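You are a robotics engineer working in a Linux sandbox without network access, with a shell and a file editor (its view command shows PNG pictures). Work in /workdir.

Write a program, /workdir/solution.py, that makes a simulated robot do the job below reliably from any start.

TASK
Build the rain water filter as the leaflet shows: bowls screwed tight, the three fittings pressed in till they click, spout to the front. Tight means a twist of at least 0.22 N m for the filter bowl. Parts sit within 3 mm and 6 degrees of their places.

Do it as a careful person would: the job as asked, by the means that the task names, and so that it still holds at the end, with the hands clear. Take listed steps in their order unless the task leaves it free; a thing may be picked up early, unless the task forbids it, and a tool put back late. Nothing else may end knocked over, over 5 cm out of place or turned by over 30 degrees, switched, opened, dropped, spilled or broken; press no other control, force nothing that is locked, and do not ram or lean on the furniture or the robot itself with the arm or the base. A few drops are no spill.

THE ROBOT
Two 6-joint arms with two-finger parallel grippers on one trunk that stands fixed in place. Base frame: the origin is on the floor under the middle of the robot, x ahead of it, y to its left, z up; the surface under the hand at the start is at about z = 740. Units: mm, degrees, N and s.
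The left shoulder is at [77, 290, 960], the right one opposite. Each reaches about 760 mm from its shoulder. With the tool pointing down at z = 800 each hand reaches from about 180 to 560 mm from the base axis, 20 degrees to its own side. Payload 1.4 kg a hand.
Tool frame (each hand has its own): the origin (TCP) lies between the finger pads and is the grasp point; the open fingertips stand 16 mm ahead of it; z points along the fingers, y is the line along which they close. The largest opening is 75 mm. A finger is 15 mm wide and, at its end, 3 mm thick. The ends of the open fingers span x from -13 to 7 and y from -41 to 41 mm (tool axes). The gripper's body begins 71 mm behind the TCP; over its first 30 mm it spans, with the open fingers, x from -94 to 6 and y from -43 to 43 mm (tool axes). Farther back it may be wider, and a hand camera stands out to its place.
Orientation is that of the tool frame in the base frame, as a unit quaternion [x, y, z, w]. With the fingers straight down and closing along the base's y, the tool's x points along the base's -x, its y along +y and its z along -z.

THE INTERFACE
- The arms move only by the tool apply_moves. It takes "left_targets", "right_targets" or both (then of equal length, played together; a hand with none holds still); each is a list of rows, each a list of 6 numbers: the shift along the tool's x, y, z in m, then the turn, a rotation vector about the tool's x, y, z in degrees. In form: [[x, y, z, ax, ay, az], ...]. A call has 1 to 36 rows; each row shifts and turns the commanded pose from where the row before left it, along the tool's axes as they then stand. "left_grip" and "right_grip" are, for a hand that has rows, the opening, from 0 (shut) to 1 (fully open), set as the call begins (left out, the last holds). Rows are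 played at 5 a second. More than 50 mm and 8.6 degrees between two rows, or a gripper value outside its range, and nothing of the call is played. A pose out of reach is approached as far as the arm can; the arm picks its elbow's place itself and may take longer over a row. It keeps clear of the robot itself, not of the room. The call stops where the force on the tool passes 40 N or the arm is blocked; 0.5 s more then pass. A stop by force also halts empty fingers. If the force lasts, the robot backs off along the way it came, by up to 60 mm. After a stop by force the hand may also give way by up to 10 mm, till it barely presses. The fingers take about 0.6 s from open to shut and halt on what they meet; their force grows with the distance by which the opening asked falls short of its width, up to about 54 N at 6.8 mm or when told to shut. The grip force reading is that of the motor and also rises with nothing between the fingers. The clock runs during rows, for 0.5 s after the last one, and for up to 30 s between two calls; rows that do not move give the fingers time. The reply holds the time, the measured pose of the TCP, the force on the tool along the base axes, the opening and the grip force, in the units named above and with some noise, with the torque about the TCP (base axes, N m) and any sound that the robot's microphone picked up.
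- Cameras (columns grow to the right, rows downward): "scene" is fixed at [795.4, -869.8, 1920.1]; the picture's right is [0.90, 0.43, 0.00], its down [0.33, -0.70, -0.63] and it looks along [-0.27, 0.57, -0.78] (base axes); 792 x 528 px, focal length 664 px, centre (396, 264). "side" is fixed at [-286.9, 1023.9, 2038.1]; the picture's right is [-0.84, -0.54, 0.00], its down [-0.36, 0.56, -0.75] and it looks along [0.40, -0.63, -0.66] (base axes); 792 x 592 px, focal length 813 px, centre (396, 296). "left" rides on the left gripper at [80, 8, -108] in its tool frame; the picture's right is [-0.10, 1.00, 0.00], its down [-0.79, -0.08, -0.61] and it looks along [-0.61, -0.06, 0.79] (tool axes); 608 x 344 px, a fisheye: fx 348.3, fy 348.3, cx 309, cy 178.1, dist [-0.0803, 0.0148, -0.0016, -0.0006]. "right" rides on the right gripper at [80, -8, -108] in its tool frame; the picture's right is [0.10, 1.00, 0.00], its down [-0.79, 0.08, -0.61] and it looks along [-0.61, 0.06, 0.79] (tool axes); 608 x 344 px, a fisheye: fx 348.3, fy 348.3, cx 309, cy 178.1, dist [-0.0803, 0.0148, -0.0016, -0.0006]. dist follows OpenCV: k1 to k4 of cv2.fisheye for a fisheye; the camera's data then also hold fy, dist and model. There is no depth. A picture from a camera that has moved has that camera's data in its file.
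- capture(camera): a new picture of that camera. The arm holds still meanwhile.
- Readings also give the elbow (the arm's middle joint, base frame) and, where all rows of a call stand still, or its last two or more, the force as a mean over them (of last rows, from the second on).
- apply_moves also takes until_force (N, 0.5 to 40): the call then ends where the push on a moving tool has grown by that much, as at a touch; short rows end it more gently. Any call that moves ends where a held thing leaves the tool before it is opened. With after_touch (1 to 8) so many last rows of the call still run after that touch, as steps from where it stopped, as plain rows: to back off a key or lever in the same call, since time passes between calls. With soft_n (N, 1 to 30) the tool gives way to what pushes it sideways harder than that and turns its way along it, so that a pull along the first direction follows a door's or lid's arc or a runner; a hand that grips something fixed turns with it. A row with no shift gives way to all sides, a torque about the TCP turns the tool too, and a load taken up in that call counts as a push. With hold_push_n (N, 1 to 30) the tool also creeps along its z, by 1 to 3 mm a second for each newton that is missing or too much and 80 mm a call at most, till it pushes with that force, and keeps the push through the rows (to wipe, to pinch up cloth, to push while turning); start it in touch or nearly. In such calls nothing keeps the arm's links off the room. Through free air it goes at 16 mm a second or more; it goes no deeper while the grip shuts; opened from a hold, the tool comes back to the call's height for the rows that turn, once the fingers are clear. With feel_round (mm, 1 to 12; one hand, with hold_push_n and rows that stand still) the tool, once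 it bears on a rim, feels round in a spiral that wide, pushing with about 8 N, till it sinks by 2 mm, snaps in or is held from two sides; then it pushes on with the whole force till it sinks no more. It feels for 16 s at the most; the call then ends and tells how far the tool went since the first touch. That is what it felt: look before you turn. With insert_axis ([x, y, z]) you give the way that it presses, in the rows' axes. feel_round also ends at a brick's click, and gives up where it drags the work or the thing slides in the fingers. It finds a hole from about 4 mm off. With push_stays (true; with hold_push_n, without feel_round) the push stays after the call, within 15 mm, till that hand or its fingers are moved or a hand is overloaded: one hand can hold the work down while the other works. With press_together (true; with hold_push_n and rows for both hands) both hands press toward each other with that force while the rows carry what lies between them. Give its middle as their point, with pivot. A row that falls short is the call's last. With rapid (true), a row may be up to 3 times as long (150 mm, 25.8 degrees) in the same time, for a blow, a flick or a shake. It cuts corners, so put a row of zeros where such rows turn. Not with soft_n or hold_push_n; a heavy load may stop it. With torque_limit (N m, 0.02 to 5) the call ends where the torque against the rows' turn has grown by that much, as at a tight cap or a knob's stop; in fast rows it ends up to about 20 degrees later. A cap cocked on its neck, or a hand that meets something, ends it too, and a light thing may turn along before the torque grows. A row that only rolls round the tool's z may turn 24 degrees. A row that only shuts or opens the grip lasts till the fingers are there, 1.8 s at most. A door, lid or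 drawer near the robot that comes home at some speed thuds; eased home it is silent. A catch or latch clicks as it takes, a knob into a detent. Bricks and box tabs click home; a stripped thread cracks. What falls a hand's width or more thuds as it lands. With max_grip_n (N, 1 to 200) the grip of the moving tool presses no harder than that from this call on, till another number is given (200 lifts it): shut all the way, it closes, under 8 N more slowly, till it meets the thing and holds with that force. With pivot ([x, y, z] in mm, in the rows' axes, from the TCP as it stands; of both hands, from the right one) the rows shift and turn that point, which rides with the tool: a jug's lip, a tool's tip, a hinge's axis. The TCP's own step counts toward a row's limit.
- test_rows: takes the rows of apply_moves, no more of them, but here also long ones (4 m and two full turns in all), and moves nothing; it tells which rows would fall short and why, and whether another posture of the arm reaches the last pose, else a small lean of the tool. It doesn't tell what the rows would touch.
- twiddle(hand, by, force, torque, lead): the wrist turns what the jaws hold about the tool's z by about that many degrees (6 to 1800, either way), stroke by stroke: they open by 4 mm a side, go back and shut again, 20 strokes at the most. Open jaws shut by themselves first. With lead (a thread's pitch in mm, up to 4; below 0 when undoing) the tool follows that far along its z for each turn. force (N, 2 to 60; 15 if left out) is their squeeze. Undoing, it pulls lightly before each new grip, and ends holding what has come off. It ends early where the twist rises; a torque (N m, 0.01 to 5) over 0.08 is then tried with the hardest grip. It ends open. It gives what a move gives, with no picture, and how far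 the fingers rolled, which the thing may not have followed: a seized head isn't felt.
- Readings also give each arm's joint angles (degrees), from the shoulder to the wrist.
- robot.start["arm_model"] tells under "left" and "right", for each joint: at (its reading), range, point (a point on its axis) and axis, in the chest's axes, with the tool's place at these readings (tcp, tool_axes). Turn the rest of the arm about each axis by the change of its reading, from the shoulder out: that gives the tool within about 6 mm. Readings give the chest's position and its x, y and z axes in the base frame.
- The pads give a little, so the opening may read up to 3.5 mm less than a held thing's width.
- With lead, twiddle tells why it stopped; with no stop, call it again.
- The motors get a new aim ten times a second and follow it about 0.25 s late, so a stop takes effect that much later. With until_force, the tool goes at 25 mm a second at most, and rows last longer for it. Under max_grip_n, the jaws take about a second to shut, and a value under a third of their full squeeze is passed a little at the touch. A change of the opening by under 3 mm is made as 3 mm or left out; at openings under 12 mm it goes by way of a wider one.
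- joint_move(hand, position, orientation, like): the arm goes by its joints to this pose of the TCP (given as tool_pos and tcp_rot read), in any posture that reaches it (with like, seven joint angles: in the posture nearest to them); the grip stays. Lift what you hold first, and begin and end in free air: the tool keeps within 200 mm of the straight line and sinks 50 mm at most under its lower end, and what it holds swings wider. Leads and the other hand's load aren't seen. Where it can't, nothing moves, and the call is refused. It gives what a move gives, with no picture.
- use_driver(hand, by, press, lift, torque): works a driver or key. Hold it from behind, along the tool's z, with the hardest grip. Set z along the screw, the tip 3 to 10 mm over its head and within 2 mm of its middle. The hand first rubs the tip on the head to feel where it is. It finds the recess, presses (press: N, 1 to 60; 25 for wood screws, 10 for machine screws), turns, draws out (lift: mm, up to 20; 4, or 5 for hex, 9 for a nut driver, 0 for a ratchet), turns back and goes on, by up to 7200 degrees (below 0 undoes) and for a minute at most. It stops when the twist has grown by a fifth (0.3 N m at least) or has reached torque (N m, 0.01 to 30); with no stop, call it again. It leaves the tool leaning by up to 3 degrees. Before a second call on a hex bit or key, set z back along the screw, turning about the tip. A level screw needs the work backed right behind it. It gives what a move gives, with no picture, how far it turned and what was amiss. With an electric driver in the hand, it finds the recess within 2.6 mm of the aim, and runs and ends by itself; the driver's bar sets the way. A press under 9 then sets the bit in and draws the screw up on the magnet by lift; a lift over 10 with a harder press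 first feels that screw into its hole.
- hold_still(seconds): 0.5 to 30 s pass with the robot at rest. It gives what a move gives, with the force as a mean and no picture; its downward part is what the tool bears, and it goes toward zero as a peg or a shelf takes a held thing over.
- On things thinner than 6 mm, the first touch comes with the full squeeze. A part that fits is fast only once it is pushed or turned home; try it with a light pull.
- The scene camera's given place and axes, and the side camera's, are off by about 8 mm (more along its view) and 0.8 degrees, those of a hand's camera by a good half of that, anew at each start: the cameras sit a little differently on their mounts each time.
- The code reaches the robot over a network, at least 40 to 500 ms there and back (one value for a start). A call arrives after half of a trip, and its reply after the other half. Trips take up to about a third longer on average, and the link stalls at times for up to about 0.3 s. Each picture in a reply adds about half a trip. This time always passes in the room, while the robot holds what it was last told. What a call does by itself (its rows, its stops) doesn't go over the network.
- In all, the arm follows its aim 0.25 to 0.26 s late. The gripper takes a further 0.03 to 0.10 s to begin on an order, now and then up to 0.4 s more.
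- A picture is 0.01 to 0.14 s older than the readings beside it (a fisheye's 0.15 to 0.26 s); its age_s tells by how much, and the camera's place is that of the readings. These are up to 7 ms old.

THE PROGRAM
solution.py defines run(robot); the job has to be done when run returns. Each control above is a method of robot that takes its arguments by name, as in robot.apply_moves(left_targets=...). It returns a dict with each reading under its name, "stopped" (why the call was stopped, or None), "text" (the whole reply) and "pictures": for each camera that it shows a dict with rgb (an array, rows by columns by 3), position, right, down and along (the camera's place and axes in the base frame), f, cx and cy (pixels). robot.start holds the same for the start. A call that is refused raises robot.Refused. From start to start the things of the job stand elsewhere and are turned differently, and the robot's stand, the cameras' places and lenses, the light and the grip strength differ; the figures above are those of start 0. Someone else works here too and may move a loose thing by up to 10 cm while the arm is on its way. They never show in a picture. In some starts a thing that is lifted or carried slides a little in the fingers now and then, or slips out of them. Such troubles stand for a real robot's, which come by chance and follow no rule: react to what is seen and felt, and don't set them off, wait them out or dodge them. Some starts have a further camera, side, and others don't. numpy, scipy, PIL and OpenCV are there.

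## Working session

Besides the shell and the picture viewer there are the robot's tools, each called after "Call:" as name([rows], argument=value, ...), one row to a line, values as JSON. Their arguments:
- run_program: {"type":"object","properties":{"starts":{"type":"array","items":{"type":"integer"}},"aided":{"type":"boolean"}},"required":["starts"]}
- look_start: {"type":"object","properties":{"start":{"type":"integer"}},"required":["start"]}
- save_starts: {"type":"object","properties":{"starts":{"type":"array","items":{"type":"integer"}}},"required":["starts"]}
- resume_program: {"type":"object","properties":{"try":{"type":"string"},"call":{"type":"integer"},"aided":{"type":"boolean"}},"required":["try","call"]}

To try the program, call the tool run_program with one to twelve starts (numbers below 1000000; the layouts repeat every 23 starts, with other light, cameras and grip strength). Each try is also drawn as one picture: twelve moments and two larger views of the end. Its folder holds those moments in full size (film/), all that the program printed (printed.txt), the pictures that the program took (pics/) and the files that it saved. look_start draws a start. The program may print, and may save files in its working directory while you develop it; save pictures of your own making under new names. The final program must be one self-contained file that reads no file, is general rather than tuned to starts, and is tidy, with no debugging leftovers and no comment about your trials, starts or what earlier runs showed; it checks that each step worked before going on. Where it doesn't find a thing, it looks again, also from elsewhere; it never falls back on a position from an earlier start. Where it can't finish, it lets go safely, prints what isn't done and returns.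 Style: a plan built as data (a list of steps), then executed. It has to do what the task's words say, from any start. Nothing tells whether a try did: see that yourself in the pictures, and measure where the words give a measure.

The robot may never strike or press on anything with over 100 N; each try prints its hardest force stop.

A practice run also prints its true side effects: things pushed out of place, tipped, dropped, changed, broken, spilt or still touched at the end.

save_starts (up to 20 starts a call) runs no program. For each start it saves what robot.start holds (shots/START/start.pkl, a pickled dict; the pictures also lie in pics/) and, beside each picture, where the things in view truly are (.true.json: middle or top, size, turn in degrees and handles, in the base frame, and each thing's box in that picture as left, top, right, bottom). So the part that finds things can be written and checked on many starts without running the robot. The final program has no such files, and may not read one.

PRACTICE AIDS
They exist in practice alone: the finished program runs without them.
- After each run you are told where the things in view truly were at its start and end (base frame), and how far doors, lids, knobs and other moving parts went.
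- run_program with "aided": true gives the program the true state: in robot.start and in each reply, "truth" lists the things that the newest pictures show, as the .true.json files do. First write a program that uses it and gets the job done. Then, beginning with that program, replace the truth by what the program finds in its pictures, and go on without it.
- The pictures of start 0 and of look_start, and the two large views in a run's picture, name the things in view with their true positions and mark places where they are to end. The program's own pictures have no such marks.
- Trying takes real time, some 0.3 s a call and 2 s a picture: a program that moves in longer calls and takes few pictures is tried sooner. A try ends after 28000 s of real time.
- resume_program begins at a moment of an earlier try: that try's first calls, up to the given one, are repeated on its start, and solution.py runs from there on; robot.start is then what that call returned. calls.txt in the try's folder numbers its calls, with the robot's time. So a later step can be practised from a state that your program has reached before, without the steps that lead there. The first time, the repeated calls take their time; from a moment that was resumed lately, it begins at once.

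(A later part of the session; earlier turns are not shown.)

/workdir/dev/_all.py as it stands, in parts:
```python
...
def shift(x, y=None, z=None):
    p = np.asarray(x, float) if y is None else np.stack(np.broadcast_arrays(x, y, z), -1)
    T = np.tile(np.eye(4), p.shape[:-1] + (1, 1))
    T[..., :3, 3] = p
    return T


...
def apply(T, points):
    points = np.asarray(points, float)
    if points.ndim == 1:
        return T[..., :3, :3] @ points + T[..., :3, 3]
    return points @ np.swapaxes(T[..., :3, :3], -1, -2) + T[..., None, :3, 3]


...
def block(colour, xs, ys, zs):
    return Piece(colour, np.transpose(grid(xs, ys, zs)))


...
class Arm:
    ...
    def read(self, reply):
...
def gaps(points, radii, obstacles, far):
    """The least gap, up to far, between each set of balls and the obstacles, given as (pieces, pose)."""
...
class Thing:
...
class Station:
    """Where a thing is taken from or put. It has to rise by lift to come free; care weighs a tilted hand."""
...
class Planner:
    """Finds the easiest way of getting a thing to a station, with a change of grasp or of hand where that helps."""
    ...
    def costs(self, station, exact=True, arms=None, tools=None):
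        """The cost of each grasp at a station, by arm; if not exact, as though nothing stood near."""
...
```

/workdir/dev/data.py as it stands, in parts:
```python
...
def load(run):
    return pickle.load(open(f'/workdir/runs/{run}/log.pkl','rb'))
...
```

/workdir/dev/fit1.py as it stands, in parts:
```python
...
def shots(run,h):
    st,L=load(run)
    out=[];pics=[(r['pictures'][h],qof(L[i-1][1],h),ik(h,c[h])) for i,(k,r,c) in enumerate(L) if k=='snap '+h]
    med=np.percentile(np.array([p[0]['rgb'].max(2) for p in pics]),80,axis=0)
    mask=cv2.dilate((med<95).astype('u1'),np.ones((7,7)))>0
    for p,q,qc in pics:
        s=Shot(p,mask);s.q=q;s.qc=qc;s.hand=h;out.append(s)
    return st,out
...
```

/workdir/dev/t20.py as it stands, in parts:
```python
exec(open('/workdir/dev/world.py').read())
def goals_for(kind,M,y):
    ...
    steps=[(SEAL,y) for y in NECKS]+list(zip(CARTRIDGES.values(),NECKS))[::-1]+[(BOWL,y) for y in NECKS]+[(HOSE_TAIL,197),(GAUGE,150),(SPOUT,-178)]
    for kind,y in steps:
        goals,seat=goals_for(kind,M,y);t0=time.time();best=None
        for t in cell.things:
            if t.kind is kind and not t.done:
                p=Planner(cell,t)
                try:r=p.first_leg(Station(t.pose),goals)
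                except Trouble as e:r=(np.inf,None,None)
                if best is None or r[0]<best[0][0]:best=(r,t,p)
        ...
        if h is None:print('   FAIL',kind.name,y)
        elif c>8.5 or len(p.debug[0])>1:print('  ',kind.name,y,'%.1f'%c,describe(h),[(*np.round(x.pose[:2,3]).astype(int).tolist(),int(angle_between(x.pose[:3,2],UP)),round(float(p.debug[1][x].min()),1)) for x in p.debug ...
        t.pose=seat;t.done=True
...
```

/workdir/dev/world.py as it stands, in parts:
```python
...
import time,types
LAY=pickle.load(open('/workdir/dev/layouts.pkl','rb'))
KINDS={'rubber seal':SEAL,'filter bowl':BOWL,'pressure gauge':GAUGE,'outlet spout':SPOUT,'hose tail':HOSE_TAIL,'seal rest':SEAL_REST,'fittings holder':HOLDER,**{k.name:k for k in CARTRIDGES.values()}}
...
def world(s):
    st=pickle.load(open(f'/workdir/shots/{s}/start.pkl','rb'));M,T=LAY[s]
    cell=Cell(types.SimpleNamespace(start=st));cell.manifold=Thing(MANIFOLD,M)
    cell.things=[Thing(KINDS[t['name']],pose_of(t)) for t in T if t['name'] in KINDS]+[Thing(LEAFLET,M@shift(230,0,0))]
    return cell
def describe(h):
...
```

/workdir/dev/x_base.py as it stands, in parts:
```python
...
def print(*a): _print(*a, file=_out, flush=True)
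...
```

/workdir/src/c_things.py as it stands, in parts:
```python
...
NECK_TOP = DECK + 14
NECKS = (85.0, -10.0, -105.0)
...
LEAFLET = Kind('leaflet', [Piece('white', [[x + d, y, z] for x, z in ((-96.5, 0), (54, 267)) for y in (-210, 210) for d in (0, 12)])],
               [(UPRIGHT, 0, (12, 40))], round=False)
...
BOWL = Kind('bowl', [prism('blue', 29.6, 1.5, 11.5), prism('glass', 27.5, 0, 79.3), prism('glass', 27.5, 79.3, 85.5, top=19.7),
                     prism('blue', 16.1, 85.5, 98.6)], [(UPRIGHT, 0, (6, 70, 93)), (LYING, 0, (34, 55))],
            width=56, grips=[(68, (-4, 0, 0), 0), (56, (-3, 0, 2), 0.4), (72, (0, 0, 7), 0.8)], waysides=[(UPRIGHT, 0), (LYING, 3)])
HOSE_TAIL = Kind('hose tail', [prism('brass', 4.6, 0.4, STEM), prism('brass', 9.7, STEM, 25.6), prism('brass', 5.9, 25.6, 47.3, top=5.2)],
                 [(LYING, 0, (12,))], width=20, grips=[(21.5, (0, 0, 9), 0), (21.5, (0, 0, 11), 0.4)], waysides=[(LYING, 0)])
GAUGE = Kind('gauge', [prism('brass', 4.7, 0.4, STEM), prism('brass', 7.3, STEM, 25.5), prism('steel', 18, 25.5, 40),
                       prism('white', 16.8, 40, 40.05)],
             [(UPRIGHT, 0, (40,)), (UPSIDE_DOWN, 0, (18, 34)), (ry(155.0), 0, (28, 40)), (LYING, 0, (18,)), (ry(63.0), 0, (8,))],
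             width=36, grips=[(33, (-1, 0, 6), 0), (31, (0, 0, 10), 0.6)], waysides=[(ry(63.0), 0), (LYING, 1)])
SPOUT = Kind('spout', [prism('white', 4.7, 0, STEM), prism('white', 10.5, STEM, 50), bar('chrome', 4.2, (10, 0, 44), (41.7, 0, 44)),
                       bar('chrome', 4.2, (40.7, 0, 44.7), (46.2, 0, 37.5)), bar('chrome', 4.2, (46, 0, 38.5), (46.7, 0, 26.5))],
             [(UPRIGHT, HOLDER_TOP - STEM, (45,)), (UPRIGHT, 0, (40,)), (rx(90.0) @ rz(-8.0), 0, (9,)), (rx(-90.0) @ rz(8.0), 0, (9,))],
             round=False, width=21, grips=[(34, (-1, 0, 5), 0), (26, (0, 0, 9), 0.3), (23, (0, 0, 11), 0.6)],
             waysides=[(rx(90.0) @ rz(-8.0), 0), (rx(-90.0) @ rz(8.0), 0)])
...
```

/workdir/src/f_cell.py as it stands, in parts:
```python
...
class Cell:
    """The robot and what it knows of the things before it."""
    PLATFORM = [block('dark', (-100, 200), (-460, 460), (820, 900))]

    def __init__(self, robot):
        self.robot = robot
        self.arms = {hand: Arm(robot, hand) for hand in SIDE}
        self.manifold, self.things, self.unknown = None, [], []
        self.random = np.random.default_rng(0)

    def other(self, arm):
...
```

View /workdir/v/a.png

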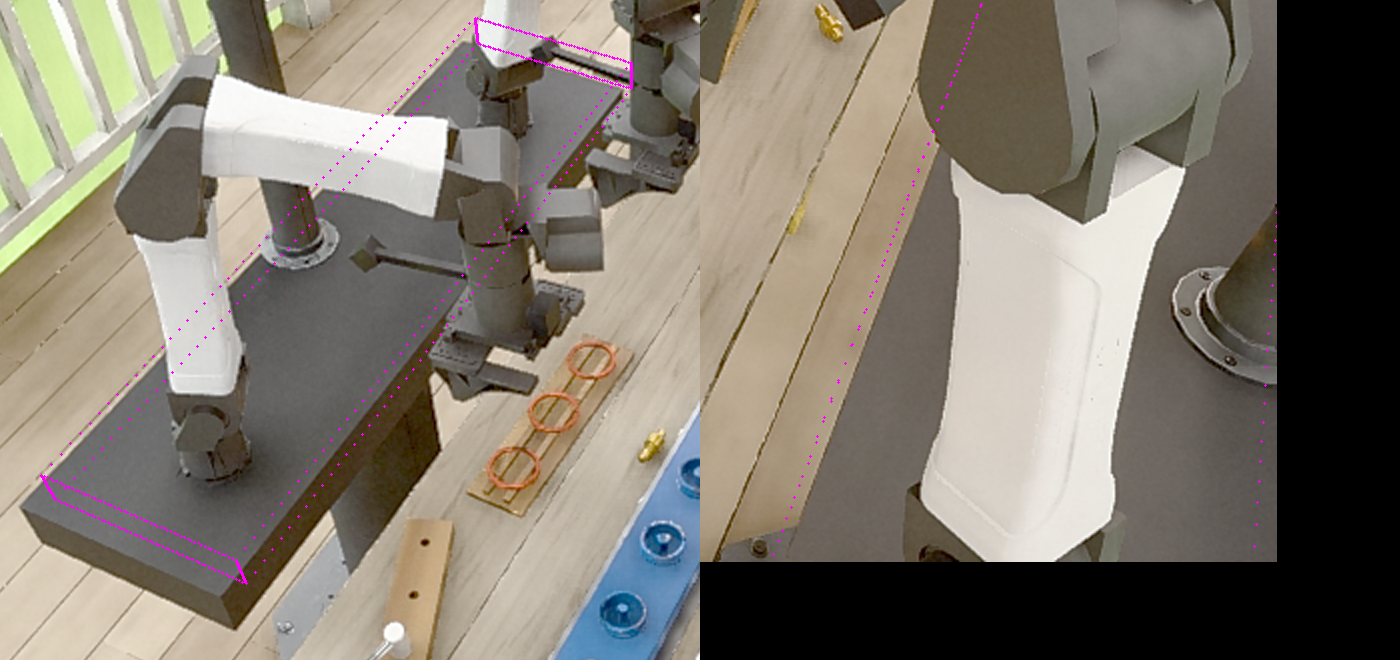

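```bash
cd /workdir; export OMP_NUM_THREADS=1 OPENBLAS_NUM_THREADS=1
python3 - <<'E'
p='src/f_cell.py';s=open(p).read()
s=s.replace("block('dark', (-100, 200), (-460, 460), (820, 900))","block('dark', (-70, 168), (-436, 436), (795, 856))")
open(p,'w').write(s)
p='src/c_things.py';s=open(p).read()
s=s.replace("(23, (0, 0, 11), 0.6)],","(23, (0, 0, 11), 0.6), (17, (0, 0, 11), 1.2)],")
s=s.replace("(72, (0, 0, 7), 0.8)]","(72, (0, 0, 7), 0.8), (56, (0, 0, 10), 1.6)]")
open(p,'w').write(s)
import pickle
L=pickle.load(open('dev/layouts.pkl','rb'))
for s,(M,T) in L.items():print(s,[(t['centre'][0]-M[0,3],t['centre'][1]-M[1,3],t['yaw']) for t in T if t['name']=='leaflet'],end=' ')
E
python3 - <<'E'
import pickle,glob
for f in sorted(glob.glob('/workdir/runs/01[01]*/shots.pkl')):
    M,T,S=pickle.load(open(f,'rb'));print(f[14:25],{(tuple(t['centre']),tuple(t['size']),t['yaw']) for s in S for t in s['truth'] or [] if t['name']=='leaflet'})
E
```

```text
0 [] 1 [] 2 [] 3 [] 4 [] 5 [] 6 [] 7 [(np.float64(258.0), np.float64(-32.0), -86.0)] 8 [] 9 [] 10 [] 11 [] 12 [] 13 [] 14 [] 15 [] 16 [] 17 [] 18 [] 19 [(np.float64(253.0), np.float64(12.0), -92.0)] 20 [(np.float64(204.0), np.float64(11.0), -84.0)] 21 [] 22 [] 010_start0/ {((763.0, -135.0, 873.0), (420.0, 193.0, 265.0), -96.0)}
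010_start10 {((816.0, -160.0, 873.0), (420.0, 193.0, 265.0), -82.0)}
010_start6/ {((809.0, -100.0, 873.0), (420.0, 193.0, 265.0), -90.0)}
011_start11 {((852.0, -93.0, 873.0), (420.0, 193.0, 265.0), -87.0)}
011_start16 {((762.0, 12.0, 873.0), (420.0, 193.0, 265.0), -93.0)}
011_start20 {((694.0, 21.0, 873.0), (420.0, 193.0, 265.0), -84.0)}
011_start22 {((806.0, -82.0, 873.0), (420.0, 193.0, 265.0), -90.0)}
011_start7/ {((748.0, -122.0, 873.0), (420.0, 193.0, 265.0), -86.0)}
011_start8/ {((758.0, -25.0, 873.0), (420.0, 193.0, 265.0), -86.0)}
```

```bash
cd /workdir; export OMP_NUM_THREADS=1 OPENBLAS_NUM_THREADS=1
python3 - <<'E'
p='dev/world.py';s=open(p).read()
s=s.replace("+[Thing(LEAFLET,M@shift(230,0,0))]\n","""
    pts=np.vstack([apply(t.pose,t.kind.skin) for t in cell.things])
    d=next(d for d in range(205,400,5) if gaps(pts[None],np.zeros(len(pts)),[(LEAFLET.pieces,M@shift(d,0,0))],50)[0]>25)
    cell.things.append(Thing(LEAFLET,M@shift(d,0,0)))
""")
open(p,'w').write(s)
p='dev/t20.py';s=open(p).read()
s=s.replace("    for kind,y in steps:","""    for t in cell.things:
        if t.kind in(HOSE_TAIL,GAUGE,SPOUT):
            p=Planner(cell,t);now=p.costs(Station(t.pose)).min();cell.unknown=[(BOWL.pieces,M@shift(0,y,NECK_TOP-9.3)) for y in NECKS];later=p.costs(Station(t.pose)).min();cell.unknown=[]
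            if later>now+1:print('   early',t.kind.name,now.round(1),later.round(1))
    for kind,y in steps:""").replace("elif c>8.5 or len(p.debug[0])>1","elif c>9+7*(len(p.debug[0])-1)")
open(p,'w').write(s)
E
(timeout 550 python3 dev/t20.py 0 1 2 3 4 5 6 7 8 9 10 > /tmp/a.txt 2>&1 &) ; timeout 550 python3 dev/t20.py 11 12 13 14 15 16 17 18 19 20 21 22 > /tmp/b.txt 2>&1; sleep 5; cat /tmp/a.txt /tmp/b.txt | grep -v '^   [0-9]*s$' | sed 's/^start \([0-9]*\).*/start \1/' | tr '\n' '~' | sed 's/~start/\nstart/g; s/~ */ | /g'
```

```text
start 0 | early hose tail 1.3 2.3 | hose tail 197 10.6 r q[-12  71 -47] tilt39 roll-14 o32 [(490, 57, 0, 0.8)] 0s
start 1 | bowl -105.0 12.1 r q[ 17  64 -81] tilt42 roll-29 o75 back [(540, -245, 0, 1.0)] 0s
start 2 | early hose tail 2.8 inf | FAIL hose tail 197 | gauge 150 9.5 r q[ 31  41 -63] tilt52 roll0 o58 [(490, 60, 0, 0.7)] 0s | spout -178 11.0 r q[44 81  3] tilt23 roll6 o43 [(490, -268, 0, 0.6)] 1s
start 3 | spout -178 9.2 r q[ -9  69 -54] tilt30 roll-6 o43 [(540, -318, 0, 0.8)] 1s
start 4
start 5 | bowl -105.0 11.1 r q[73 89  7] tilt8 roll0 o75 [(490, -95, 0, 0.9)] 0s | spout -178 10.6 r q[29 72 31] tilt23 roll6 o43 [(490, -168, 0, 0.7)] 1s
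start 6 | gauge 150 17.7 r q[  0  74 -17] tilt45 roll0 o58 [(395, -512, 90, 0.5), (540, 60, 0, 0.9)] 4s
start 7 | gauge 150 9.4 r q[ -3  41 -60] tilt52 roll0 o58 [(490, 60, 0, 0.7)] 1s | spout -178 11.1 r q[64 84 -3] tilt23 roll6 o43 [(490, -268, 0, 0.6)] 1s
start 8
start 9 | early gauge 1.3 inf | bowl -105.0 9.9 r q[ 68  93 -22] tilt8 roll0 o75 [(540, -145, 0, 1.0)] 0s | FAIL gauge 150
start 10 | bowl -10.0 9.1 r q[  43   98 -104] tilt8 roll0 o75 [(540, -200, 0, 1.0)] 2s | bowl -105.0 14.9 r q[ 71 107 -16] tilt17 roll-14 o75 [(540, -295, 0, 0.9)] 3s | spout -178 11.8 r q[ 62  89 -15] tilt23 roll6 o33 [(540, -368, 0, 0.8)] 1s
start 11 | hose tail 197 16.6 r q[ 51  75 -54] tilt16 roll14 o32 [(447, -409, 90, 0.8), (590, 107, 0, 1.3)] 1s
start 12 | early hose tail 1.2 inf | bowl -10.0 9.2 r q[-25  84  -4] tilt53 roll0 o75 [(490, -100, 0, 0.9)] 5s | FAIL hose tail 197
start 13 | gauge 150 9.4 r q[-20  91   1] tilt52 roll0 o58 [(490, 60, 0, 0.7)] 0s
start 14
start 15 | gauge 150 9.6 r q[ 12 142  87] tilt52 roll0 o58 [(540, 60, 0, 0.9)] 0s | spout -178 11.0 r q[53 70 39] tilt23 roll6 o43 [(540, -268, 0, 0.8)] 1s
start 16 | early hose tail 1.9 3.2
start 17 | gauge 150 16.1 l q[-20  90   0] tilt45 roll0 o58 [(345, 460, 90, 0.5), (540, 110, 0, 0.8)] 4s
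start 18 | hose tail 197 17.0 l q[ 12  94 -28] tilt26 roll14 o32 [(313, 431, 90, 0.8), (540, 207, 0, 0.7)] 1s | spout -178 13.1 r q[48 66  0] tilt31 roll21 o33 [(540, -168, 0, 1.0)] 4s
start 19 | early hose tail 1.5 3.3 | hose tail 197 10.4 r q[ 46  65 -53] tilt30 roll0 o42 [(490, 57, 0, 0.8)] 0s
start 20
start 21 | bowl -105.0 13.9 r q[ 50 104 -97] tilt21 roll-14 o75 [(590, -195, 0, 1.2)] 1s | gauge 150 12.9 r q[-37  49 -30] tilt60 roll0 o58 [(590, 60, 0, 1.5)] 0s
start 22 | 
```

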